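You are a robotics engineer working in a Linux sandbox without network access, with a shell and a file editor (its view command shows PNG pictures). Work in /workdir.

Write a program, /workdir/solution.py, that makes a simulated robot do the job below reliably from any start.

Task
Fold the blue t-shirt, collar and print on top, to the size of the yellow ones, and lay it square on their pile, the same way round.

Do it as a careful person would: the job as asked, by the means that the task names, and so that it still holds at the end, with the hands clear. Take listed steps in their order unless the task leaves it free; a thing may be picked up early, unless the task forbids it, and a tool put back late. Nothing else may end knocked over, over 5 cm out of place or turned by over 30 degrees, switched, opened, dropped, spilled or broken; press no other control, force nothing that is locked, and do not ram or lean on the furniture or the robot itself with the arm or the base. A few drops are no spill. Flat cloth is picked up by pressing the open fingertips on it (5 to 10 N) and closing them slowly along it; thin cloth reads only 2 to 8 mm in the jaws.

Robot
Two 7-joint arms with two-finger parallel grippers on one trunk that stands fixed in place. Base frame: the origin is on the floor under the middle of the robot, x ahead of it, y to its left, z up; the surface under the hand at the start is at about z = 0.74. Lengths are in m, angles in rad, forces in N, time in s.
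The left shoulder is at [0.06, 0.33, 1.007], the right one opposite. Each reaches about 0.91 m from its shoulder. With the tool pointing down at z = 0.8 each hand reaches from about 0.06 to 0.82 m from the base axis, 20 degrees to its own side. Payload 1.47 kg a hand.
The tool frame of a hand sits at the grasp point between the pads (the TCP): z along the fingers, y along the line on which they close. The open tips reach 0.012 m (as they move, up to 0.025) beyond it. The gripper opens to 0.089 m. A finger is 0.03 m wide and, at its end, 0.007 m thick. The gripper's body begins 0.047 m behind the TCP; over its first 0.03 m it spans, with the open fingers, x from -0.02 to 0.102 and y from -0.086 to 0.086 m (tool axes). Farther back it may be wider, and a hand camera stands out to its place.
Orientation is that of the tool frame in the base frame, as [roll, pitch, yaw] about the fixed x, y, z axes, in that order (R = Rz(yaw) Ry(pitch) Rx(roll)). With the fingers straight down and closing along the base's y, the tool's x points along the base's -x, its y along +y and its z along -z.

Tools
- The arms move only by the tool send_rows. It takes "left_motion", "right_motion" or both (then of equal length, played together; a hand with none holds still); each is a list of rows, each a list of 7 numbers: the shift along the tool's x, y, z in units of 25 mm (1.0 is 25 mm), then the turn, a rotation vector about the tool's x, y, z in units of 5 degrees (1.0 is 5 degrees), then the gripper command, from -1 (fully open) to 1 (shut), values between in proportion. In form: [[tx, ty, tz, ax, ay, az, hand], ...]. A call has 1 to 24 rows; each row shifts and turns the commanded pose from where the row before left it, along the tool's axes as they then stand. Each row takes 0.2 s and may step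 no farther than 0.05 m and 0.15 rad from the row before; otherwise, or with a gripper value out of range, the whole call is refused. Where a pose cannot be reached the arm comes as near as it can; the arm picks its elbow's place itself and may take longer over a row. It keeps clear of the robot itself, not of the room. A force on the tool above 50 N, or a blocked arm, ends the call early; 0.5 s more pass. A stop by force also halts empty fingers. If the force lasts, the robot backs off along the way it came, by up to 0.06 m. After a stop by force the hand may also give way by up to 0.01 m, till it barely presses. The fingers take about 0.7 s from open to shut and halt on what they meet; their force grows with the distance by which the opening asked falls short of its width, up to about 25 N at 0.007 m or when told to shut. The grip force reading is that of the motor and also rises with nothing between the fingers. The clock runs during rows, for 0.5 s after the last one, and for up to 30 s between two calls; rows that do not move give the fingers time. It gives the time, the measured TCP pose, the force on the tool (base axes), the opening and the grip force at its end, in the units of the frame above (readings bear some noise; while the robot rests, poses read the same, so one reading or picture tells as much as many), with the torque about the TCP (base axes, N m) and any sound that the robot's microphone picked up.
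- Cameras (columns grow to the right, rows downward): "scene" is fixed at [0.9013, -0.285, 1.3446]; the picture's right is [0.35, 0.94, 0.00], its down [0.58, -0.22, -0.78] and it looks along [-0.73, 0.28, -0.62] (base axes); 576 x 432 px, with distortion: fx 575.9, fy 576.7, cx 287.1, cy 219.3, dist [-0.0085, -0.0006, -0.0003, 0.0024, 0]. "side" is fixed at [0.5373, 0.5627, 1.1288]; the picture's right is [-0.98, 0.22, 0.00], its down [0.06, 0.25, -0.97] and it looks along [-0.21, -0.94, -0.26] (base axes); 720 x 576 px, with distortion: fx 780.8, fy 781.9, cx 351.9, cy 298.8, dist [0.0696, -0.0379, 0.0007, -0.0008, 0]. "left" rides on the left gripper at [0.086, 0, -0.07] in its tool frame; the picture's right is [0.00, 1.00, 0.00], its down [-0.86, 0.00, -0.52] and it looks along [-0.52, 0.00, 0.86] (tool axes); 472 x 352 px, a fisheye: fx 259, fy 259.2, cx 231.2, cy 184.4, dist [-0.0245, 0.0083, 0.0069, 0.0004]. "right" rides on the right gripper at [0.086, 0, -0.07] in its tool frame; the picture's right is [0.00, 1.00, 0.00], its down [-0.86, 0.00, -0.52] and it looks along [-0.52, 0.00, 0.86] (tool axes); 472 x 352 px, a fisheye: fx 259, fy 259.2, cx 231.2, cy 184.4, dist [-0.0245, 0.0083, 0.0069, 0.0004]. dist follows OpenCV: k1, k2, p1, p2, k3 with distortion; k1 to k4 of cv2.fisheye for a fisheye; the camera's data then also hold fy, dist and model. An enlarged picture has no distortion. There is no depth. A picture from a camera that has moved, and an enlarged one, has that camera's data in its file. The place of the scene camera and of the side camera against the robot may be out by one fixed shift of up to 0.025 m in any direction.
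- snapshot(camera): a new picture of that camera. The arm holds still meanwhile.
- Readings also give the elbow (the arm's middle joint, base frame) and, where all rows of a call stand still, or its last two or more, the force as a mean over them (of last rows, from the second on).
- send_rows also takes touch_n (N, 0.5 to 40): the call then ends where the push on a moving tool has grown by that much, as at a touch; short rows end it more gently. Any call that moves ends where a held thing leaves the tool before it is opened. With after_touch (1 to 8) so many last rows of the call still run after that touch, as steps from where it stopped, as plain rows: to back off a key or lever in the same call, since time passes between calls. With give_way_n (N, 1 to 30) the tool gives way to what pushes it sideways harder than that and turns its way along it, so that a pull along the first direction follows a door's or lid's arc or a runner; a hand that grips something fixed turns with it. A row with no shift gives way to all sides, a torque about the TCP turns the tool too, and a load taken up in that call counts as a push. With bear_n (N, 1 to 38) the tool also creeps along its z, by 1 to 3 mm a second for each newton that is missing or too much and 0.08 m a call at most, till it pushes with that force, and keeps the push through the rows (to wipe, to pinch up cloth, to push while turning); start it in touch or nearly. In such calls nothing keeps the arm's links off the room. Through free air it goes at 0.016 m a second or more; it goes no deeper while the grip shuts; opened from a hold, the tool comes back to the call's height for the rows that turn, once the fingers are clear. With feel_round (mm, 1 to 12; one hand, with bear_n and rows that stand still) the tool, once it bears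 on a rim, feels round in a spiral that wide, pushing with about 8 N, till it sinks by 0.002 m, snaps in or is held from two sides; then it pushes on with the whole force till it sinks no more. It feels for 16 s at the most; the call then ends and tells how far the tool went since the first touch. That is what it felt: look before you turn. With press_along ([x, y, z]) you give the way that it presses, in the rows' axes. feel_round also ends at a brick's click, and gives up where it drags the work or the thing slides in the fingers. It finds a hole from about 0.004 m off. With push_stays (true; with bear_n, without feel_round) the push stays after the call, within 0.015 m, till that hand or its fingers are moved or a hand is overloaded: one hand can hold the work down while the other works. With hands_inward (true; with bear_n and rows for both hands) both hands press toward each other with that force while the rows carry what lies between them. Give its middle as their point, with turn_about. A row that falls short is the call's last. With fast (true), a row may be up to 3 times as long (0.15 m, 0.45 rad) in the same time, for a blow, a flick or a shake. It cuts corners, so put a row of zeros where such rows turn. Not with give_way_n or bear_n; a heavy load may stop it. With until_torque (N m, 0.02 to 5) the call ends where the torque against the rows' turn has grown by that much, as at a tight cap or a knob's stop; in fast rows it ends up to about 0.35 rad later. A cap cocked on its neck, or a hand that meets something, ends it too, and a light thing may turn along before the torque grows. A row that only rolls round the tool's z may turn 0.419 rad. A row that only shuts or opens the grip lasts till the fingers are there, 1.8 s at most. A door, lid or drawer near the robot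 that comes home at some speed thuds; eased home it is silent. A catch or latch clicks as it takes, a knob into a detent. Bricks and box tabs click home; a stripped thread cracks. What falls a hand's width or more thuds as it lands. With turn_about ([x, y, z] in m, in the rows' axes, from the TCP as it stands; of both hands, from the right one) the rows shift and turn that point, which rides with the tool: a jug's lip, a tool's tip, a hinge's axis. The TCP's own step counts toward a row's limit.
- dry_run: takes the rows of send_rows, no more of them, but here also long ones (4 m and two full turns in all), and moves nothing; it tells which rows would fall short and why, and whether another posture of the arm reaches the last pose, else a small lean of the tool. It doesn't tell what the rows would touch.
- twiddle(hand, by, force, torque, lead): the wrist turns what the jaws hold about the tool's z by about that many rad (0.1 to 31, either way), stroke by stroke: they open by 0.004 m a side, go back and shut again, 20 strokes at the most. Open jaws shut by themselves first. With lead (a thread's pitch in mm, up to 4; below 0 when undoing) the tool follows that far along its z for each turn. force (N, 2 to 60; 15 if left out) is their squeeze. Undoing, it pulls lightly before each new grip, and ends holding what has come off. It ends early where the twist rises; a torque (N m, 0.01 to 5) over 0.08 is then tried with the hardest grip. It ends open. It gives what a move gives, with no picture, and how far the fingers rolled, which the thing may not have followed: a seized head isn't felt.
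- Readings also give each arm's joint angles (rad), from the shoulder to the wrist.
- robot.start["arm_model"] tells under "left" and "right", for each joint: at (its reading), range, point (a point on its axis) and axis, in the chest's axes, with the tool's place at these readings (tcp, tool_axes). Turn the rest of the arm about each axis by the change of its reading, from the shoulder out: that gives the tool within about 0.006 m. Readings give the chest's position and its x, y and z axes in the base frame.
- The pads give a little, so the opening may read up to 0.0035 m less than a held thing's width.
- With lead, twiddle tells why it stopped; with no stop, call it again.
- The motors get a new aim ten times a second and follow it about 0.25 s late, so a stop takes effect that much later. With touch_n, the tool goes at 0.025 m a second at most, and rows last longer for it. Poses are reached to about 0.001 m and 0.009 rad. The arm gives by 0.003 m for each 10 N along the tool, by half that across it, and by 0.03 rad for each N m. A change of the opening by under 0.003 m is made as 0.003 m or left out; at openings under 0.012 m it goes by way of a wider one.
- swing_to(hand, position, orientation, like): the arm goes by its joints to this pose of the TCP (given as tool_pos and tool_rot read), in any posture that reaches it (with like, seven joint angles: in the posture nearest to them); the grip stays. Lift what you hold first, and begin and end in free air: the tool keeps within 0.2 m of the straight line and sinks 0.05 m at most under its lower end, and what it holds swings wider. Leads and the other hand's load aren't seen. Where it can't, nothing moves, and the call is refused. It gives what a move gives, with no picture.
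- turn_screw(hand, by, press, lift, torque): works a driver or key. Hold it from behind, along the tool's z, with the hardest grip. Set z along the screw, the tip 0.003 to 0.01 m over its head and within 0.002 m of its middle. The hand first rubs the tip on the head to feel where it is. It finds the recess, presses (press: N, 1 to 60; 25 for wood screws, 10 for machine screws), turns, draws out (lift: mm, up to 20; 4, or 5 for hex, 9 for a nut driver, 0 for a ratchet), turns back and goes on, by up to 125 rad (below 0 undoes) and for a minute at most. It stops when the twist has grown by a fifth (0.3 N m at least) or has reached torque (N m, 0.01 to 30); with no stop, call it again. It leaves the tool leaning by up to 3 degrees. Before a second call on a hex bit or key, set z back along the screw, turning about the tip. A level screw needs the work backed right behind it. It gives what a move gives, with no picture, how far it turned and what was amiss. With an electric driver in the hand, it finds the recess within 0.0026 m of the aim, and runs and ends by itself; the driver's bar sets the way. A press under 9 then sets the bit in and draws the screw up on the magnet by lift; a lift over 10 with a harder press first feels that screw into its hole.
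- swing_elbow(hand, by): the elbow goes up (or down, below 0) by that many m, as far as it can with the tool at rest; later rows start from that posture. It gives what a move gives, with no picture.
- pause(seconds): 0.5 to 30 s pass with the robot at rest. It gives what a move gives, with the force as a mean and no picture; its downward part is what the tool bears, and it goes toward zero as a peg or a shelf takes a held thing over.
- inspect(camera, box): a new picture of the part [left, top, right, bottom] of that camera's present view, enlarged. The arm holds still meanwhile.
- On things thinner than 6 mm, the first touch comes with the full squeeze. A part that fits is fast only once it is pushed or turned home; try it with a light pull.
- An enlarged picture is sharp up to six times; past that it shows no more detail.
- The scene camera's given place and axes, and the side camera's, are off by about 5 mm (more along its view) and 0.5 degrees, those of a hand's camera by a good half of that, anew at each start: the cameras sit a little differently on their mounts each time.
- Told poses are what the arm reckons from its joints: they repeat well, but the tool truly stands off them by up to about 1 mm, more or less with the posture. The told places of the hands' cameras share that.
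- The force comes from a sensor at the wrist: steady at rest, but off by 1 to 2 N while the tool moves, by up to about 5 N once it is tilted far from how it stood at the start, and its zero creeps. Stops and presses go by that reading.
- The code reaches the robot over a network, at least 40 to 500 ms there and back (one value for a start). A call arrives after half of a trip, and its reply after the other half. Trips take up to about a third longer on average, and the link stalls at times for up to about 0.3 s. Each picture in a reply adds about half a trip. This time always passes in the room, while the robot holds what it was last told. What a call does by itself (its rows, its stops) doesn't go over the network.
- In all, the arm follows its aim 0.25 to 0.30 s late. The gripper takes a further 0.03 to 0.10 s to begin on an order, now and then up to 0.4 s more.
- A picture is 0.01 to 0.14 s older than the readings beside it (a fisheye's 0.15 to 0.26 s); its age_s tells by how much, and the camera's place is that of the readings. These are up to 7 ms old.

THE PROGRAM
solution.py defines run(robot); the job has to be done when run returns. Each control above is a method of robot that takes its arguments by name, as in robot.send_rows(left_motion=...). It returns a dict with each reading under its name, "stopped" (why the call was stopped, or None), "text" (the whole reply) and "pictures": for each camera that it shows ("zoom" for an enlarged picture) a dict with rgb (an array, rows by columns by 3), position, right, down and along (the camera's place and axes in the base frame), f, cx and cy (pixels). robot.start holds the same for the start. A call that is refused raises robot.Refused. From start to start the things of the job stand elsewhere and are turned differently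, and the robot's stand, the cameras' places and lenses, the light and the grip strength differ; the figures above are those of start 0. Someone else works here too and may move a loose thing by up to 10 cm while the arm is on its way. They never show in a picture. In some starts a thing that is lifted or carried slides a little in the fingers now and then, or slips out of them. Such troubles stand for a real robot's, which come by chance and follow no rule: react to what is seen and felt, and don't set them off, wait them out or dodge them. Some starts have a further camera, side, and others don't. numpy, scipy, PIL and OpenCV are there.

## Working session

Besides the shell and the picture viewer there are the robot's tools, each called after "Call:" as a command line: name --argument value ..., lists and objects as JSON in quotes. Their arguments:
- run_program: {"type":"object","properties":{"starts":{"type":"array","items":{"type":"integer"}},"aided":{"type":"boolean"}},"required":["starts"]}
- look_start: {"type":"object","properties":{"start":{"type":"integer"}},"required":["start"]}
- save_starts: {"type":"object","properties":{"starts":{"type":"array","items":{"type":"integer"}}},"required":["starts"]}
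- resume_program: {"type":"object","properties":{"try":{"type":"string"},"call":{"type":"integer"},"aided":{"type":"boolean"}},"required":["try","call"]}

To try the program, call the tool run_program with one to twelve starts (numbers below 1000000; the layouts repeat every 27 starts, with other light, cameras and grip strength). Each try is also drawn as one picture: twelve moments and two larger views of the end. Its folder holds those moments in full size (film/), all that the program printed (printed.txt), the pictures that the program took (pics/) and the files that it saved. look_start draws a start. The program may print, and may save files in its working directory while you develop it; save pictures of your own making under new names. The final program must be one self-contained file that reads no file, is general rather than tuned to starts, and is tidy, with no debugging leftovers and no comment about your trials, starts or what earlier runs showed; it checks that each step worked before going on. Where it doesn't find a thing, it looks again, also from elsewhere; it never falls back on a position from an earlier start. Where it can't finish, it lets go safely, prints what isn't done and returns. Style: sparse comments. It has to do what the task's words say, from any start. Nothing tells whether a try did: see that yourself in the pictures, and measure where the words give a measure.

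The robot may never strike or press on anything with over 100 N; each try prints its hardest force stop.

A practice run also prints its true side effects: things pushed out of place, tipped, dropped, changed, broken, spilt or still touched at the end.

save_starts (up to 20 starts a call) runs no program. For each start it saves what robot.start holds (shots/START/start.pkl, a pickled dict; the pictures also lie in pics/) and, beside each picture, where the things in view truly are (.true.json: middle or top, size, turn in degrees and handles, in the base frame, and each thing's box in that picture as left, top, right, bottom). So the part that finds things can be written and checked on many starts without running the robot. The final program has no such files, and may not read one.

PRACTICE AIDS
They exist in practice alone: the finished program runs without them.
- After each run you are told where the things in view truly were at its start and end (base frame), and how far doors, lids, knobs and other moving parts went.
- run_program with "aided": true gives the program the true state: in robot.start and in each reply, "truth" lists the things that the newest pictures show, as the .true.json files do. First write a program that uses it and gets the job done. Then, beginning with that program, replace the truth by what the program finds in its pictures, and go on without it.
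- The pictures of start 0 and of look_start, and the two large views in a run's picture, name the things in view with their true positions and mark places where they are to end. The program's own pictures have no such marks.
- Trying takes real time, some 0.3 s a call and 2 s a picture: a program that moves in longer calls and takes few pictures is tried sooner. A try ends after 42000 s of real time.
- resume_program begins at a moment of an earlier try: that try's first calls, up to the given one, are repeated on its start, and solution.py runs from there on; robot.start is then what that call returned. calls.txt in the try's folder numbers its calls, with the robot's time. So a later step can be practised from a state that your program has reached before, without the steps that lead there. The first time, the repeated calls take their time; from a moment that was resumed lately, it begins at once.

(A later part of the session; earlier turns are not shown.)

```bash
cd /workdir && wc -l src/*.py && cat src/var.py src/base.py src/act.py
```

```text
   141 src/act.py
   280 src/base.py
   126 src/dev.py
    22 src/e1.py
    35 src/e2.py
   149 src/e3.py
   205 src/e4.py
   199 src/e5.py
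   181 src/e6.py
   407 src/job.py
    30 src/k1.py
   303 src/see.py
     4 src/var.py
  2082 total


V = {'hem': 0.025, 'line': 0.0195, 'uend': 0.106, 'uskew': 0.006, 'rise': 0.39, 'corner': 0.06, 'bias': 0.009, 'toe': 0.28, 'aim': -0.007, 'run': 0.019, 'side': -0.005, 'fine': 1, 'until': 800, 'tries': 5}
VAR = {(0.8179, 0.2086, 1.4266): {'fault': 'strip'}, (-0.0414, -0.357, 1.316): {'fault': 'parcel'}, (0.8976, -0.1183, 1.3917): {'fault': 'final'}, (0.8566, 0.0312, 1.4262): {'fault': ('lay_by_ends', 1, 3, ['right'])}, (0.7304, -0.3312, 1.4271): {'fault': ('lay_by_hem', 1, 3, ['left'])}, (0.7671, 0.095, 1.46): {'fault': ('fold_in_half', 1, 4, ['right'])}}
"""Folds the blue t-shirt and lays it on the pile of yellow ones."""
from contextlib import suppress
from itertools import permutations

import cv2
import numpy as np
from scipy import ndimage
from scipy.spatial.transform import Rotation

HANDS = ('left', 'right')
OTHER = {'left': 'right', 'right': 'left'}
SIDE = {'left': 1, 'right': -1}
SHOULDER = {h: np.array([0.06, 0.33 * SIDE[h], 1.007]) for h in HANDS}
HOME = {h: np.array([0.3, 0.47 * SIDE[h], 1.15]) for h in HANDS}
TIP = 0.025          # shut fingertips beyond the TCP
FULL = 0.089         # widest opening
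WRIST_REACH = 0.638  # shoulder to wrist, with a margin
TABLE_Z = 0.74
CELL = 0.002
MAP_LOW, MAP_SHAPE = np.array([0.1, -0.9]), (480, 900)

# The flat shirt, measured from the middle of its collar end: toward the hem, and to one side.
LENGTH, HEM, MOTIF = 0.435, 0.316, 0.139
COLLAR = [(0.008, 0.0), (0.005, 0.025), (0.0, 0.048), (0.010, 0.062), (0.019, 0.078)]
FLANK = [(0.04, 0.127), (0.12, 0.24), (0.19, 0.2), (0.18, 0.16), (LENGTH, HEM / 2)]
HANGING = np.array([-0.005, 0.012])  # what hanging adds to its folded length and width
CHOOSY_UNTIL, TRY_UNTIL = 1100.0, 1900.0  # by the robot's clock


class Trouble(Exception):
    """A step did not work."""


def unit(v):
    v = np.asarray(v, float)
    return v / (np.linalg.norm(v) + 1e-12)


def heading(angle):
    return np.array([np.cos(angle), np.sin(angle)])


def angle_of(v):
    return float(np.arctan2(v[1], v[0]))


def perp(v):
    return np.array([-v[1], v[0]])


def wrap(angle, period=2 * np.pi):
    return (angle + period / 2) % period - period / 2


def at(xy, height):
    return np.array([xy[0], xy[1], TABLE_Z + height])


def dist(p, q):
    return float(np.linalg.norm(np.asarray(p) - np.asarray(q)))


# ---------------------------------------------------------------- arms

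def tool_axes(yaw, lean):
    """Fingers down and turned by yaw, then tipped so that they point toward the level vector lean (rad)."""
    tipped = Rotation.from_rotvec([lean[1], -lean[0], 0.0]) * Rotation.from_rotvec([0.0, 0.0, yaw])
    return tipped.as_matrix() @ np.diag([-1.0, 1.0, -1.0])


def azimuth(hand, p):
    return angle_of(np.asarray(p)[:2] - SHOULDER[hand][:2])


def arm_length(hand, xy):
    return np.linalg.norm(np.asarray(xy) - SHOULDER[hand][:2], axis=-1)


def no_farther(hand, xy, reach):
    return np.asarray(xy) - max(arm_length(hand, xy) - reach, 0.0) * heading(azimuth(hand, xy))


def wrist_span(hand, tip, lean):
    tilt = np.linalg.norm(lean)
    z = np.array([*(unit(lean) * np.sin(tilt)), -np.cos(tilt)])
    back = tip - 0.272 * z - SHOULDER[hand]
    along = back @ z
    return float(np.hypot(along, np.linalg.norm(back - along * z) - 0.076))


def lean_to_reach(hand, tip, lean=(0.0, 0.0), way=None):
    """That lean, with the least added along way (away from the shoulder by default) that brings tip within reach."""
    out = heading(azimuth(hand, tip))
    way = out if way is None else way * np.sign(way @ out)
    best = None
    for more in np.arange(0.0, 1.3, 0.025):
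        tried = np.asarray(lean, float) + more * way
        span = wrist_span(hand, tip, tried)
        if best is not None and span > best[0]:
            break
        best = span, tried
        if span <= WRIST_REACH:
            break
    return best[1]


def yaw_range(hand, p):
    return sorted(azimuth(hand, p) + SIDE[hand] * np.array([0.3, 5.85]))


class Pose:
    """Where the fingertips are, how the hand is turned and how wide it is open; None keeps or derives a value."""

    def __init__(self, tip=None, yaw=None, lean=None, width=None):
        self.tip, self.yaw, self.lean, self.width = tip, yaw, lean, width

    def after(self, hand, before):
        tip = before.tip if self.tip is None else np.asarray(self.tip, float)
        yaw = np.clip(before.yaw if self.yaw is None else self.yaw, *yaw_range(hand, tip))
        lean = self.lean
        if lean is None:
            lean = before.lean if self.tip is None else (0.0, 0.0)
        return Pose(tip, yaw, lean_to_reach(hand, tip, lean), before.width if self.width is None else self.width)

    def toward(self, other, t):
        return Pose(*(a + t * (b - a) for a, b in zip(vars(self).values(), vars(other).values())))

    def apart(self, other):
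        return dist(self.tip, other.tip) + 0.05 * (abs(self.yaw - other.yaw) + dist(self.lean, other.lean))

    def frame(self):
        axes = tool_axes(self.yaw, self.lean)
        return self.tip - TIP * axes[:, 2], axes


def row_between(a, b):
    (p, r), (q, s) = a.frame(), b.frame()
    turn = Rotation.from_matrix(r.T @ s).as_rotvec()
    grip = np.clip(1 - 2 * b.width / FULL, -1, 1)
    return [float(v) for v in (*(r.T @ (q - p) / 0.025), *(turn / np.radians(5)), grip)]


def body_of(hand, pose):
    """Balls (centres, radii) that cover the hand and its arm."""
    _, axes = pose.frame()
    y = pose.width / 2
    pairs = [(y, -0.012, 0.014), (y + 0.008, -0.04, 0.022), (y + 0.018, -0.075, 0.026),
             (0.02, -0.115, 0.042), (0.05, -0.19, 0.02)]
    balls = np.array([(0, s * b[0], *b[1:]) for b in pairs for s in (-1, 1)]
                     + [(0.086, 0, -0.098, 0.028), (0.05, 0, -0.125, 0.02), (-0.04, 0, -0.14, 0.028),
                        (0, 0, -0.165, 0.055), (0, 0, -0.22, 0.06), (0, 0, -0.272, 0.06)])
    centres = pose.tip + balls[:, :3] @ axes.T
    shoulder, z = SHOULDER[hand], axes[:, 2]
    back = shoulder - centres[-1]
    wrist = centres[-1] + 0.076 * unit(back - (back @ z) * z)
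    span, way = min(dist(wrist, shoulder), 0.648), unit(wrist - shoulder)
    along = (span ** 2 + 0.298 ** 2 - 0.351 ** 2) / (2 * span)
    elbow = shoulder + along * way + np.sqrt(max(0.298 ** 2 - along ** 2, 0)) * unit([0, 0, 1] - way[2] * way)
    return np.vstack([centres, np.linspace(wrist, elbow, 5)]), np.r_[balls[:, 3], np.linspace(0.065, 0.11, 5)]


def gap_between(poses):
    (a, ra), (b, rb) = (body_of(h, poses[h]) for h in HANDS)
    return float((np.linalg.norm(a[:, None] - b, axis=-1) - ra[:, None] - rb).min())


def plan(now, ways, step=0.048, turn=0.14):
    """The poses of both hands, row by row, through their equally long ways, and the row that ends each leg."""
    path, ends = [now], []
    for goals in zip(*ways.values()):
        last = path[-1]
        goals = {h: g.after(h, last[h]) for h, g in zip(ways, goals)}
        count = 1
        for h, g in goals.items():
            tipping, turning = dist(g.lean, last[h].lean), abs(g.yaw - last[h].yaw)
            count = max(count, (dist(g.tip, last[h].tip) + TIP * tipping) / step,
                        (np.hypot(turning, tipping) + 0.3 * min(turning, tipping)) / turn)
        count = int(np.ceil(count))
        path += [{h: p.toward(goals.get(h, p), k / count) for h, p in last.items()} for k in range(1, count + 1)]
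        ends.append(len(path) - 1)
    return path, ends


def keeps_clear(path, margin=0.0):
    return min(map(gap_between, path[1:])) > min(margin, gap_between(path[0]) - 0.003)


def can_take(hand, pose):
    centres, radii = body_of(hand, pose)
    over_table = (centres[4:, 2] - radii[4:]).min() > TABLE_Z + 0.005
    return over_table and wrist_span(hand, pose.tip, pose.lean) < WRIST_REACH + 0.005


def feasible(ways, margin=0.01):
    """Whether the hands can go on along these ways from their first poses."""
    parked = {h: Pose(HOME[h] + [0, 0.25 * SIDE[h], 0], SIDE[h] * np.pi, np.zeros(2), 0.0) for h in HANDS}
    path = plan(parked, {h: way[:1] for h, way in ways.items()})[0][-1:]
    path = plan(path[0], ways)[0]
    return all(gap_between(poses) > margin and all(can_take(h, poses[h]) for h in ways) for poses in path)


class Arms:
    def __init__(self, robot):
        self.robot = robot
        self.last = robot.start
        self.asked = {h: self.opening(h) if self.opening(h) > 0.025 else 0.0 for h in HANDS}

    def call(self, name, **args):
        try:
            reply = getattr(self.robot, name)(**args)
        except self.robot.Refused as refusal:
            raise Trouble(f'{name} was refused: {refusal}')
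        if 'left_tool_pos' in reply:
            self.last = reply
        return reply

    def clock(self):
        return self.last['clock']

    def opening(self, hand):
        return self.last[hand + '_width']

    def holds(self, hand):
        return self.asked[hand] < 0.001 and self.opening(hand) > 0.0005

    def pose(self, hand):
        axes = Rotation.from_euler('xyz', self.last[hand + '_tool_rot']).as_matrix()
        z = axes[:, 2]
        tip = np.array(self.last[hand + '_tool_pos']) + TIP * z
        lean = unit(z[:2]) * np.arccos(np.clip(-z[2], -1, 1))
        rest = Rotation.from_rotvec([-lean[1], lean[0], 0.0]).as_matrix() @ axes
        near = azimuth(hand, tip) + SIDE[hand] * (np.pi + self.last[hand + '_joint angles'][6])
        return Pose(tip, near + wrap(angle_of(-rest[:, 0]) - near), lean, self.asked[hand])

    def poses(self):
        return {h: self.pose(h) for h in HANDS}

    def send(self, rows, **options):
        reply = self.call('send_rows', **{h + '_motion': r for h, r in rows.items()}, **options)
        for h, r in rows.items():
            self.asked[h] = (1 - r[-1][6]) * FULL / 2
        return reply.get('stopped')

    def jaws(self, hands, widths, **options):
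        return self.send({h: [[0.0] * 6 + [float(1 - 2 * w / FULL)] for w in widths] for h in hands}, **options)

    def move(self, ways, step=0.048, turn=0.14, **options):
        """ways: for each hand an equally long list of poses. Where a row falls short, it goes on from there."""
        for _ in range(4):
            path, ends = plan(self.poses(), ways, step, turn)
            if not keeps_clear(path):
                raise Trouble('the arms would meet')
            for first in range(0, len(path) - 1, 24):
                part = path[first:first + 25]
                stopped = self.send({h: [row_between(a[h], b[h]) for a, b in zip(part, part[1:])] for h in ways}, **options)
                if stopped and 'touch_n' in options and 'left the tool' not in stopped:
                    return
                if stopped:
                    raise Trouble(stopped)
                now = self.poses()
                misses = [max(now[h].apart(poses[h]) for h in ways) for poses in part]
                if misses[-1] > 0.02:
                    break
            else:
                return
            passed = min(np.searchsorted(ends, first + np.argmin(misses) + 1, 'right'), len(ends) - 1)
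            ways = {h: [path[k][h] for k in ends[passed:]] for h in ways}
        raise Trouble('a hand did not get to its place')

    def swing(self, hand, pose):
        """Goes to the pose by the joints, with the elbow over the arm, where they have most room."""
        out, (position, axes) = azimuth(hand, pose.tip), pose.frame()
        like = [-SIDE[hand] * out, 0.0, 0.0, 1.7, 0.0, 1.6, SIDE[hand] * (pose.yaw - out) - np.pi]
        self.call('swing_to', hand=hand, position=position.tolist(), like=[float(q) for q in like],
                  orientation=Rotation.from_matrix(axes).as_euler('xyz').tolist())

    def straighten(self, hand):
        pose = self.pose(hand)
        if abs(self.last[hand + '_joint angles'][0] + SIDE[hand] * azimuth(hand, pose.tip)) > 0.5:
            self.swing(hand, pose)


# ---------------------------------------------------------------- handling cloth

def yaw_for(hand, xy, closing, camera_side):
    """The yaw that closes the jaws along that direction, with the camera as near to that side as the wrist allows."""
    low, high = yaw_range(hand, xy)
    yaws = [angle_of(closing) + (k + 0.5) * np.pi for k in range(-4, 4)]
    return max((y for y in yaws if low + 0.15 < y < high - 0.15), key=lambda y: -heading(y) @ camera_side)


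def nearer_hand(*points):
    return min(HANDS, key=lambda h: arm_length(h, points).max())


def travel(arms, goals):
    """Brings the empty hands to poses in free air, and a hand without a goal out of the way."""
    now, ends = arms.poses(), {}
    for h in HANDS:
        aside = SIDE[h] * goals[OTHER[h]].tip[1] + 0.55 if OTHER[h] in goals else 0.0
        ends[h] = goals.get(h, Pose([HOME[h][0], SIDE[h] * np.clip(aside, 0.47, 0.72), HOME[h][2]]))
    close = dist(now['left'].tip, now['right'].tip) < 0.35
    up = {h: Pose([*no_farther(h, p.tip[:2] + [0, 0.06 * SIDE[h] * close], 0.78), max(p.tip[2], TABLE_Z + 0.16)])
          for h, p in now.items()}
    ways = {h: [up[h], ends[h]] for h in HANDS}
    if not keeps_clear(plan(now, ways)[0], 0.03):
        ways = {h: [up[h], Pose(HOME[h] + [0, 0.15 * SIDE[h], 0]), Pose(None, ends[h].yaw), ends[h]] for h in HANDS}
    arms.move(ways)


def lowest(pose):
    """How far the lowest corner of the fingers lies under the point between their tips."""
    axes = tool_axes(pose.yaw, pose.lean)
    return abs(axes[2, 0]) * 0.015 + abs(axes[2, 1]) * (pose.width / 2 + 0.006)


def level_grip(hand, grip):
    """The grip with the lean that it needs for reach, if possible such that both fingertips still touch."""
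    sideways = heading(grip.yaw)
    way = sideways if abs(sideways @ heading(azimuth(hand, grip.tip))) > 0.8 else None
    lean = lean_to_reach(hand, at(grip.tip, 0.02), (0, 0) if grip.lean is None else grip.lean, way)
    return Pose(at(grip.tip, 0.02), grip.yaw, lean, grip.width)


def hovering(poses, floor):
    apart = 0.1 * (len(poses) - 1)
    return {h: Pose(at(p.tip[:2] + [0, apart * SIDE[h]], floor + 0.18), p.yaw, p.lean, p.width) for h, p in poses.items()}


def within_reach(grips):
    poses = {h: level_grip(h, g) for h, g in grips.items()}
    ways = {h: [above, Pose(at(p.tip, 0.08), None, p.lean), p] for (h, p), above in zip(poses.items(), hovering(poses, 0.0).values())}
    return all(np.linalg.norm(p.lean) < 0.5 for p in poses.values()) and feasible(ways, 0.005)


def end_grips(mask, ends, inset, heaped):
    """Grips on two ends, left one first, with the hands tipped apart where they are close."""
    line, grips = unit(ends[0] - ends[1]), {}
    for h, p in zip(HANDS, ends):
        tip = p + inset * (-SIDE[h] * line if heaped else inward(mask, p))
        grips[h] = Pose(tip, yaw_for(h, p, perp(line), SIDE[h] * line), np.zeros(2), 0.04)
    while gap_between({h: level_grip(h, g) for h, g in grips.items()}) < 0.012 and np.linalg.norm(grips['left'].lean) < 0.4:
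        for h, g in grips.items():
            g.lean = g.lean - 0.05 * SIDE[h] * line
    return grips


def hem_grips(mask, hem, inset):
    points, grips = places(mask), {}
    points = points[hem.local(points)[:, 0] < 0.1]
    for h in HANDS:
        out = unit(SIDE[h] * np.sign(hem.v[1]) * hem.v - hem.u)
        yaw = SIDE[h] * 1.3 + wrap(angle_of(perp(out)) - SIDE[h] * 1.3, np.pi)
        grips[h] = Pose(extreme(points, out) - inset * out, yaw, None, 0.034)
    return grips


def check_hold(arms, hands):
    if not all(map(arms.holds, hands)):
        raise Trouble('the shirt slipped out of the fingers')


def stretch(arms, widest, force):
    """Draws the hands apart until the cloth is taut; gives their distance with it just so."""
    tips = {h: arms.pose(h).tip for h in HANDS}
    middle, line = (tips['left'] + tips['right']) / 2, unit(tips['left'] - tips['right'])
    arms.move({h: [Pose(middle + SIDE[h] * line * widest / 2)] for h in HANDS}, step=0.008, touch_n=force)
    check_hold(arms, HANDS)
    return dist(arms.pose('left').tip, arms.pose('right').tip) - 0.006


def release(arms, hands, width=0.035, sweep=(0.0, 0.0)):
    """Opens the jaws, brushes on along sweep so that the pinched end falls flat, and rises."""
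    sweep, ways = np.array([*sweep, 0.0]), {}
    steps = ((0, 0.002, 0.6 * width), (0, 0.004, width), (0.5, 0.005, width), (1, 0.008, width), (1.5, 0.12, width))
    for h in hands:
        p = arms.pose(h)
        ways[h] = [Pose(p.tip + k * sweep + [0, 0, z], None, p.lean, w) for k, z, w in steps]
    arms.move(ways)


def shake(arms, hands, way):
    here = arms.poses()
    there = {h: Pose(p.tip + [*way, 0.0], p.yaw, p.lean, p.width) for h, p in here.items()}
    path = [here, there, there, here] * 4 + [here]
    arms.send({h: [row_between(a[h], b[h]) for a, b in zip(path, path[1:])] for h in hands}, fast=True)
    arms.call('pause', seconds=1.0)
    check_hold(arms, hands)


def arc(start, end, rise, last, count=6):
    """Points (level place, height) of a half ellipse that turns a flap over."""
    turns = np.arange(1, count + 1) / count * np.pi
    return [(start + (end - start) * (1 - np.cos(t)) / 2, 0.004 + rise * np.sin(t) + last * t / np.pi) for t in turns]


def level_pair(frame, stations, yaws=None):
    """Ways for both hands through stations (along the frame, height, distance between the hands)."""
    return {h: [Pose(at(frame.place([u, SIDE[h] * span / 2]), z), yaws and yaws[h]) for u, z, span in stations] for h in HANDS}


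def carried(grips, start, stations):
    """Ways that keep the grips fixed in a frame that goes from start through stations (place, height, angle)."""
    ways = {h: [] for h in grips}
    for xy, z, angle, toe in stations:
        frame, turn = Frame(xy, angle), Frame((0, 0), angle - start.angle)
        for h, g in grips.items():
            lean = turn.place(g.lean) - toe * SIDE[h] * frame.v * (len(grips) - 1)
            ways[h].append(Pose(at(frame.place(start.local(g.tip)), z), g.yaw + turn.angle, lean, 0.0))
    return ways


def drawn_in(ways, most):
    """The ways with the hands shifted alike, by no more than most, wherever one of them would be out of reach."""
    for poses in zip(*ways.values()):
        for h, p in zip(ways, poses):
            short = wrist_span(h, p.tip, lean_to_reach(h, p.tip, p.lean)) - WRIST_REACH
            shift = np.clip(short, 0, most) * np.array([*heading(azimuth(h, p.tip)), 0.0])
            for q in poses:
                q.tip = q.tip - shift
    return ways
```

```bash
cd /workdir && cat src/job.py
```

```text
# ---------------------------------------------------------------- the job

class Job:
    def __init__(self, robot):
        self.arms = Arms(robot)
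        self.table = np.zeros(MAP_SHAPE, bool)
        self.pile = self.pile_height = self.room = None
        self.where, self.heaped = {}, True

    # -- looking

    def picture(self, hand, height):
        cam = self.arms.call('snapshot', camera=hand)['pictures'][hand]
        return Sight(cam, self.arms.pose(hand), height)

    def look(self, xy, height=0.004, hand=None, lean=0.3):
        hand = hand or nearer_hand(xy)
        tip = [np.clip(xy[0], 0.35, 0.75) - 0.05, np.clip(xy[1], -0.65, 0.65), 1.16]
        travel(self.arms, {hand: Pose(tip, np.pi * SIDE[hand], (lean, 0), FULL)})
        for h in HANDS:
            self.arms.straighten(h)
        self.arms.call('pause', seconds=0.5)
        return self.picture(hand, height)

    def find(self, colour, height=0.004, hand=None):
        """A sight from right above the blue shirt or the yellow pile, and its mask."""
        spots = [self.where.get(colour), (0.55, 0.0), (0.55, -0.45), (0.55, 0.45), (0.35, 0.0), (0.75, 0.0)]
        for spot in spots:
            for _ in range(3 * (spot is not None)):
                sight = self.look(spot, height, hand)
                mask = biggest(getattr(sight, colour)() & self.table)
                if area(mask) < 0.01:
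                    break
                points = places(mask)
                self.where[colour] = middle = (points.min(0) + points.max(0)) / 2
                if sight.shows_whole(mask) and dist(middle, spot) < 0.06:
                    return sight, mask
                spot = middle
            hand = None
        raise Trouble(f'the {colour} cloth was not found')

    def survey(self):
        wood = np.zeros(MAP_SHAPE, bool)
        for y in (-0.3, 0.3):
            sight = self.look((0.5, y), 0.0, lean=0.42)
            wood |= sight.table()
            for colour in ('blue', 'yellow'):
                mask = biggest(getattr(sight, colour)() & hull_of(wood))
                if area(mask) > 0.01:
                    self.where[colour] = places(mask).mean(0)
        self.table = np.maximum.accumulate(hull_of(wood))
        self.measure_pile()

    def measure_pile(self, hand=None):
        sight, mask = self.find('yellow', self.pile_height or 0.03, hand)
        if self.pile_height is None:
            hand = nearer_hand(self.where['yellow'])
            second = self.look(self.where['yellow'] - [0, 0.16 * SIDE[hand]], sight.height, hand)
            self.pile_height = height_of_print([(sight, mask), (second, biggest(second.yellow() & self.table))]) + 0.006
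        sight = sight.on_level(self.pile_height - 0.014)
        pile = Parcel(sight, hull_of(biggest(sight.yellow() & self.table)))
        if not pile.face_up:
            raise Trouble('the print on the pile was not found')
        self.pile = pile

    def pile_moved(self, sight):
        sight = sight.on_level(self.pile_height - 0.006)
        return self.pile.follow(sight, biggest(sight.yellow() & self.table))

    def find_shirt(self, height=0.004, hand=None):
        sight, mask = self.find('blue', height, hand)
        floor = self.floor_at(self.where['blue'], 0.0)
        if floor:
            sight = sight.on_level(floor + height)
            mask = biggest(sight.blue() & self.table)
        return sight, mask

    def floor_at(self, xy, margin=0.03):
        return self.pile_height if (np.abs(self.pile.local(xy)) < self.pile.size / 2 + margin).all() else 0.0

    def room_for(self, outline, holds, ways):
        """The frame in which that outline lies on the table and clear of the pile, with the holds in reach."""
        free = np.minimum(depth_in(self.table) - 0.025, -depth_in(polygon(self.pile.corners())))
        outline = line_through(outline + outline[:1], 0.03)
        origins = np.stack(np.meshgrid(np.arange(0.55, 0.9, 0.01), np.arange(-0.5, 0.5, 0.01)), -1).reshape(-1, 2)
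        angles, costs = np.radians(np.arange(-30, 31, 5)), []
        for angle in angles:
            turned = Frame((0, 0), angle)
            clear = sample(free, origins[:, None] + turned.place(outline)).min(1)
            cost = ((0.045 - clear).clip(0) / 0.012) ** 2 + (angle / 0.25) ** 2 + (origins[:, 1] / 0.5) ** 2
            for hand, point, slack in holds:
                reach = arm_length(hand, origins + turned.place(point))
                cost += ((reach - 0.76).clip(0) / slack) ** 2 + ((reach - 0.6).clip(0) / 0.25) ** 2
            costs.append(cost)
        for k in np.argsort(costs, axis=None)[:300]:
            room = Frame(origins[k % len(origins)], angles[k // len(origins)])
            if feasible(ways(room), 0.02):
                self.room = room
                return room
        raise Trouble('there is no room to lay the shirt out')

    # -- gripping

    def pinch(self, grips, sight, mask, least=0.0012):
        """Presses the open fingertips on the cloth and closes them; lets go again unless every hand has cloth."""
        arms, poses = self.arms, {h: level_grip(h, g) for h, g in grips.items()}
        floor, low = (max(self.floor_at(g.tip, margin) for g in grips.values()) for margin in (0.03, -0.01))

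        def over(*heights):
            return {h: [Pose(at(p.tip, z + lowest(p)), None, p.lean) for z in heights] for h, p in poses.items()}

        travel(arms, hovering(poses, floor))
        arms.move(over(floor + 0.08, floor + 0.08))
        if any(has_moved(mask, self.picture(h, sight.height), p.tip[:2]) for h, p in poses.items()):
            return False
        arms.move(over(floor + 0.016, floor + 0.007))
        if low < floor:
            arms.move(over(low + 0.007), step=0.01, touch_n=6)
        width = max(p.width for p in poses.values())
        stopped = arms.jaws(grips, [width] * 4 + ([(width + 0.015) / 2, 0.015, 0.0] if V['fine'] else [width / 2, 0.0]), bear_n=7)
        if not stopped and all(least < arms.opening(h) < 0.016 for h in grips):
            return True
        release(arms, grips, width)
        return False

    def put_down(self, held):
        room, arms = self.room, self.arms
        shift = room.place([-0.06, 0]) - np.mean([p.tip[:2] for p in held.values()], 0)
        ways = {}
        for h, p in arms.poses().items():
            ways[h] = [Pose(at(p.tip, max(p.tip[2] - TABLE_Z, 0.3)), None, p.lean)]
            if h in held:
                ways[h] += [Pose(at(p.tip[:2] + shift - k * room.u, z), None, p.lean) for k, z in ((0.2, 0.3), (0, 0.04))]
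            else:
                ways[h] += [Pose(HOME[h] + [0, 0.2 * SIDE[h], 0]), Pose()]
        arms.move(ways)
        self.where['blue'] = room.place([-0.15, 0])

    def let_go(self):
        """Lays whatever the hands hold on the free part of the table, opens them and takes them away."""
        held = {h: p for h, p in self.arms.poses().items() if self.arms.holds(h)}
        if held:
            with suppress(Trouble):
                self.put_down(held)
        with suppress(Trouble):
            self.arms.jaws(HANDS, [0.045] * 3)
            travel(self.arms, {})
        for h in HANDS:
            if self.arms.pose(h).tip[2] < HOME[h][2] - 0.03:
                with suppress(Trouble):
                    self.arms.swing(h, Pose(HOME[h], SIDE[h] * np.pi, np.zeros(2)))

    # -- the steps

    def room_for_ends(self):
        outline = both_sides([(0.03, 0.23), (-0.08, 0.22), (-0.27 if self.heaped else -0.36, 0.17)])
        return self.room_for(outline, [(h, (0, 0.21 * SIDE[h]), 0.03) for h in HANDS], self.laying_by_ends)

    def laying_by_ends(self, room, span=0.42):
        drop = 0.34 if self.heaped else 0.43
        return level_pair(room, [(-drop - 0.01, drop, span), (-0.05, 0.04, span), (0, 0.012, span)])

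    def lay_by_ends(self, grips, sight, mask):
        """Takes two ends of the shirt, draws them taut and lays it out; tells whether it got hold of them."""
        arms, room = self.arms, self.room_for_ends()
        if not self.pinch(grips, sight, mask):
            return False
        line = grips['left'].tip - grips['right'].tip
        span = np.linalg.norm(line) + 0.05 * self.heaped
        yaws = {h: g.yaw + room.angle + np.pi / 2 - angle_of(line) for h, g in grips.items()}
        ways = level_pair(room, [(-0.15, 0.26, span), (-0.23, 0.38 if self.heaped else 0.47, span)], yaws)
        arms.move({h: [Pose(at(g.tip, 0.08), None, g.lean)] + ways[h] for h, g in grips.items()})
        if not self.heaped:
            shake(arms, HANDS, -0.11 * room.u)
        arms.move(self.laying_by_ends(room, stretch(arms, 0.58, 3.5)), step=0.04)
        release(arms, HANDS, 0.04)
        self.where['blue'] = room.place([-0.12, 0])
        return True

    def lay_by_one_end(self, sight, mask, misses):
        """Hangs the shirt by one end and draws that end over to the other side, which also turns it round."""
        arms, room, parcel = self.arms, self.room_for_ends(), Parcel(sight, mask)
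        floor = self.floor_at(parcel.origin, 0.0)
        neck = parcel.place([-near_edge(parcel.local(parcel.points) * [-1, 1], 0.0), 0])
        end = min(farthest_apart(corners_of(mask, 0.0005)), key=lambda p: p[0])
        if lies_backward(sight, mask):
            cuffs = [extreme(parcel.points, np.array([0.0, s])) for s in (-1, 1)]
            end = max(cuffs, key=lambda p: abs(p[1] - parcel.points[:, 1].mean()))
        elif parcel.is_like(self.pile.size, 0.07, 0.75) and arm_length(nearer_hand(neck), neck) < 0.78 and misses < 3:
            end = neck
        way, side = inward(mask, end), 1 if end[1] < parcel.origin[1] else -1
        tip = end + (0.015 + 0.005 * (misses % 3) + 0.02 * (floor > 0)) * way
        line = room.place([[-0.15, side * v - 0.03] for v in (-0.24, 0.19, 0.24)])
        hand = nearer_hand(tip) if max(arm_length(h, tip) for h in HANDS) > 0.72 else nearer_hand(*line)
        if not self.pinch({hand: Pose(tip, yaw_for(hand, tip, way, heading(0.0)), None, 0.04)}, sight, mask):
            return False
        up = [(tip, floor + 0.1), (no_farther(hand, parcel.origin, 0.65), 0.54), (no_farther(hand, line[0], 0.68), 0.54)]
        aside = Pose(HOME[OTHER[hand]] - [0, 0.25 * SIDE[hand], 0])
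        arms.move({hand: [Pose(at(xy, z)) for xy, z in up], OTHER[hand]: [Pose(), aside, Pose()]})
        shake(arms, [hand], -0.11 * heading(azimuth(hand, line[0])))
        arms.move({hand: [Pose(at(no_farther(hand, xy, 0.78), z)) for xy, z in zip(line[1:], (0.04, 0.012))]}, step=0.04)
        release(arms, [hand], 0.04)
        self.where['blue'] = room.place([-0.15, 0])
        return True

    def lay_by_hem(self, grips, sight, mask):
        """Hangs the shirt by its hem, lays it face down and turns the corners in; tells whether it got hold of them."""
        arms = self.arms

        def yaws(room, degrees):
            return {h: room.angle + SIDE[h] * np.radians(degrees) for h in HANDS}

        def laying(room, span=0.3):
            legs = [level_pair(room, [(u, z, span)], yaws(room, yaw)) for u, z, yaw in ((-0.445, 0.46, 90), (-0.05, 0.04, 120), (0, 0.015, 135))]
            return {h: [leg[h][0] for leg in legs] for h in HANDS}

        outline = [(u - 0.39, v - 0.015) for u, v in both_sides(COLLAR[2:3] + FLANK)]
        holds = [(h, (0, 0.16 * SIDE[h]), 0.03) for h in HANDS] + [(h, (0, 0.03 * SIDE[h]), 0.07) for h in HANDS]
        room = self.room_for(outline, holds, laying)
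        if not self.pinch(grips, sight, mask):
            return False
        onward = unit(places(mask).mean(0) - np.mean([g.tip for g in grips.values()], 0))
        ways = level_pair(room, [(-0.22, 0.36, 0.28), (-0.22, 0.48, 0.28)], yaws(room, 90))
        arms.move({h: [Pose(at(g.tip + 0.04 * onward, 0.12))] + ways[h] for h, g in grips.items()})
        span = stretch(arms, HEM + 0.05, 2.5)
        ways = laying(room, span)
        arms.move({h: way[:1] for h, way in ways.items()}, step=0.025)
        arms.move({h: way[1:] for h, way in ways.items()}, step=0.04)
        self.where['blue'] = room.place([-0.18, 0])
        if abs(span - HEM) > 0.035:
            release(arms, HANDS)
            raise Trouble('the hem was not caught by its corners')
        for h in ('right', 'left'):
            s = SIDE[h]
            start, end = arms.pose(h).tip[:2], room.place([0, s * V['hem']])
            way = [Pose(at(xy, z + 0.006), yaws(room, 150 + 15 * k)[h]) for k, (xy, z) in enumerate(arc(start, end, 0.045, 0.008))]
            turned = feasible({h: way})
            if turned:
                arms.move({h: way}, step=0.03)
            release(arms, [h], 0.035, 0.012 * unit(room.u + (-s if turned else s) * room.v))
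            if h == 'right':
                arms.move({h: [Pose(at(room.place([-0.25, -0.45]), 0.35))]})
        return True

    def two_handed(self, sight, mask, lays, misses):
        """The ways, best first, in which both hands can lay the shirt out from where it lies."""
        if lies_backward(sight, mask) or self.floor_at(self.where['blue'], 0.0):
            return []
        hem = find_hem(mask)
        options = [(self.lay_by_hem, hem_grips(mask, hem, 0.008 + 0.004 * misses))] if hem else []
        for ends in pairs_of_ends(mask, self.room, lays):
            if dist(*ends) > (0.2 if self.heaped else 0.32):
                options.append((self.lay_by_ends, end_grips(mask, ends, 0.026 + 0.004 * misses, self.heaped)))
        return [option for option in options if within_reach(option[1])]

    def spread(self):
        """Lays the shirt out, as often as it takes, until it can be laid on its face by the hem."""
        lays = misses = 0
        for _ in range(12):
            sight, mask = self.find_shirt()
            self.pile_moved(sight)
            options = self.two_handed(sight, mask, lays, misses % 3)[misses // 3:]
            lay, grips = options[0] if options else (None, None)
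            if not (lay(grips, sight, mask) if lay else self.lay_by_one_end(sight, mask, misses)):
                misses += 1
                continue
            if lay == self.lay_by_hem:
                return
            lays, misses, self.heaped = lays + 1 if lay else 0, 0, False
        raise Trouble('the shirt could not be spread')

    def fold_sides(self):
        """Turns over whatever lies beyond the two fold lines, until a strip is left."""
        line, misses = self.pile.size[1] / 2 - V['line'], 0  # the folds ease outward afterwards
        for _ in range(10):
            sight, mask = self.find_shirt()
            shirt, miss = find_collar(mask, self.room.angle)
            local = shirt.local(places(mask))
            if area(sight.print_on(mask)) > 0.0004 or miss > 0.004 or abs(local[:, 0].max() - LENGTH) > 0.035:
                raise Trouble('the shirt does not lie flat on its face')
            flap = next_flap(local, line)
            if flap is None:
                return shirt, sight, mask
            (u, v), s = flap, np.sign(flap[1])
            drawn_out = np.interp(abs(v), [0.16, 0.185, 0.205, 0.235], [0.15, 0.18, 0.209, 0.219])
            start = shirt.place([u, v - s * (0.009 + 0.005 * misses)])
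            end = shirt.place([np.clip(V['uend'] + s * V['uskew'], u - 0.05, u) if u < 0.25 else u, s * (2 * line - drawn_out)])
            hand = nearer_hand(start, end)
            if not self.pinch({hand: Pose(start, yaw_for(hand, start, shirt.v, shirt.u), None, 0.032)}, sight, mask):
                misses += 1
                continue
            misses = 0
            self.arms.move({hand: [Pose(at(xy, z)) for xy, z in arc(start, end, V['rise'] * dist(start, end), 0.014)]}, step=0.03)
            release(self.arms, [hand], 0.032, -s * shirt.v * 0.02)
        raise Trouble('the sides would not stay folded')

    def fold_in_half(self):
        """Carries the shoulders over to the hem, so that the chest comes on top."""
        for attempt in range(4):
            shirt, sight, mask = self.fold_sides()
            local = shirt.local(places(mask))
            low, high = np.percentile(local[local[:, 0] < 0.06, 1], [0.5, 99.5])
            grips = {}
            for h in HANDS:
                v = (low + high) / 2 + SIDE[h] * np.clip((high - low) / 2 - 0.018, 0.056, 0.066)
                tip = shirt.place([near_edge(local, v) + 0.015 + 0.005 * attempt, v])
                grips[h] = Pose(tip, shirt.angle + SIDE[h] * np.radians(250), -0.24 * SIDE[h] * shirt.v, 0.045)
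            if self.pinch(grips, sight, mask, 0.0012 + 0.001 * (attempt < 2)):
                break
        else:
            raise Trouble('the shoulders could not be pinched')
        start = Frame(np.mean([g.tip for g in grips.values()], 0), shirt.angle)
        run = 2 * (self.pile.size[0] - shirt.local(start.origin)[0]) - V['run']
        back = 0.0
        while back < 0.16 and max(arm_length(h, g.tip + (run - back) * shirt.u) for h, g in grips.items()) > 0.835:
            back += 0.01
        stations = [(start.place([-back, 0]), 0.03)] * (back > 0) + arc(start.place([-back, 0]), start.place([run - back, V['aim']]), 0.4 * run, 0.024, 8)
        self.arms.move(carried(grips, start, [(xy, z, shirt.angle, 0.0) for xy, z in stations]), step=0.035)
        release(self.arms, HANDS, 0.045, 0.02 * shirt.u)
        self.where['blue'] = shirt.place([0.33 - back, 0])

    def onto_pile(self, parcel, grips):
        """Ways that hang the parcel over the far edge of the pile and lay it down from there."""
        start = Frame(np.mean([g.tip for g in grips.values()], 0), parcel.angle)
        u, v = parcel.local(start.origin)
        hang, angle = parcel.collar_end() - u, parcel.angle + wrap(self.pile.angle - parcel.angle)
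        middle = (parcel.collar_end() - parcel.size[0] / 2) / 2 - V['bias']
        floor, top, toe = self.floor_at(parcel.origin, 0.0), self.pile_height, V['toe']
        lift = [(start.place([k, 0]), z, start.angle, toe * t) for k, z, t in
                ((0, floor + 0.04, 0), (0.05, floor + 0.15, 0.8), (0.12, top + hang + 0.04, 1))]
        lay = [(self.pile.place([u - middle + k, v + V['side']]), top + z, angle, toe * t) for k, z, t in
               ((hang + 0.015, hang + 0.035, 1), (hang + 0.012, hang, 1), (hang - 0.03, hang - 0.02, 1), (0.03, 0.04, 0.3), (0, 0.011, 0))]
        return drawn_in(carried(grips, start, lift + lay), 0.025)

    def carry_over(self, parcel, sight, mask, misses):
        """Hangs the folded shirt by its fold and lays it on the pile, collar first; tells whether it got hold of it."""
        arms, hand = self.arms, nearer_hand(self.pile.origin)
        local = parcel.local(parcel.points)
        low, high = np.percentile(local[local[:, 0] < -0.06, 1], [0.5, 99.5])

        def edge(side, inset):
            v = (low + high) / 2 + side * max((high - low) / 2 - V['corner'], 0.056)
            return parcel.place([near_edge(local, v) + inset + 0.004 * misses, v])

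        def follow_way(legs, step):
            arms.move({h: way[legs] for h, way in self.onto_pile(parcel, grips).items()}, step=step)

        grips = {h: Pose(edge(SIDE[h], 0.008), parcel.angle + SIDE[h] * np.radians(255), -0.24 * SIDE[h] * parcel.v, 0.05) for h in HANDS}
        if not feasible(self.onto_pile(parcel, grips)):
            grips = {hand: Pose(edge(0, 0.012), yaw_for(hand, parcel.origin, parcel.u, SIDE[hand] * parcel.v), (0, 0), 0.05)}
        if not self.pinch(grips, sight, mask, 0.0012 + 0.0033 * (misses < 2)):
            return False
        follow_way(slice(4), 0.03)
        for _ in range(3):
            check_hold(arms, grips)
            if not self.pile_moved(self.picture(hand, self.pile_height)):
                break
            follow_way(slice(3, 4), 0.03)
        follow_way(slice(4, None), 0.025)
        release(arms, grips, 0.05, -0.006 * self.pile.u)
        self.where['blue'] = self.where['yellow'] = self.pile.origin
        return True

    def stack(self):
        """Lays the folded shirt on the pile, and once more where it does not lie square."""
        eye = nearer_hand(self.pile.origin, self.where['blue'])
        self.measure_pile(eye)
        choosy, misses = self.arms.clock() < CHOOSY_UNTIL, 0
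        for _ in range(6):
            sight, mask = self.find_shirt(0.014, eye)
            parcel = Parcel(sight, mask)
            if self.floor_at(parcel.origin, 0.0):
                neat = parcel.is_like(self.pile.size, *((0.022, 0.84) if choosy else (0.026, 0.8)))
            else:
                neat = parcel.is_like(self.pile.size - HANGING, *((0.026, 0.82) if choosy else (0.05, 0.75)))
            if not neat:
                raise Trouble('the shirt is not folded square to the size of the others')
            if parcel.lies_on(self.pile, 0.022 if choosy else 0.026):
                return
            misses = 0 if self.carry_over(parcel, sight, mask, misses) else misses + 1
        raise Trouble('the shirt does not lie square on the pile')

    def do(self):
        if self.pile is None:
            self.survey()
        self.spread()
        self.fold_in_half()
        self.stack()


def run(robot):
    job = Job(robot)
    for attempt in range(1, 9):
        try:
            job.do()
            print('The blue t-shirt lies folded on the pile.')
            return
        except Trouble as trouble:
            print(f'Attempt {attempt} failed: {trouble}.')
        finally:
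            job.let_go()
        if job.arms.clock() > TRY_UNTIL:
            break
        job.heaped = job.room is None
    print('Not done: the blue t-shirt does not lie neatly folded on the pile.')
```

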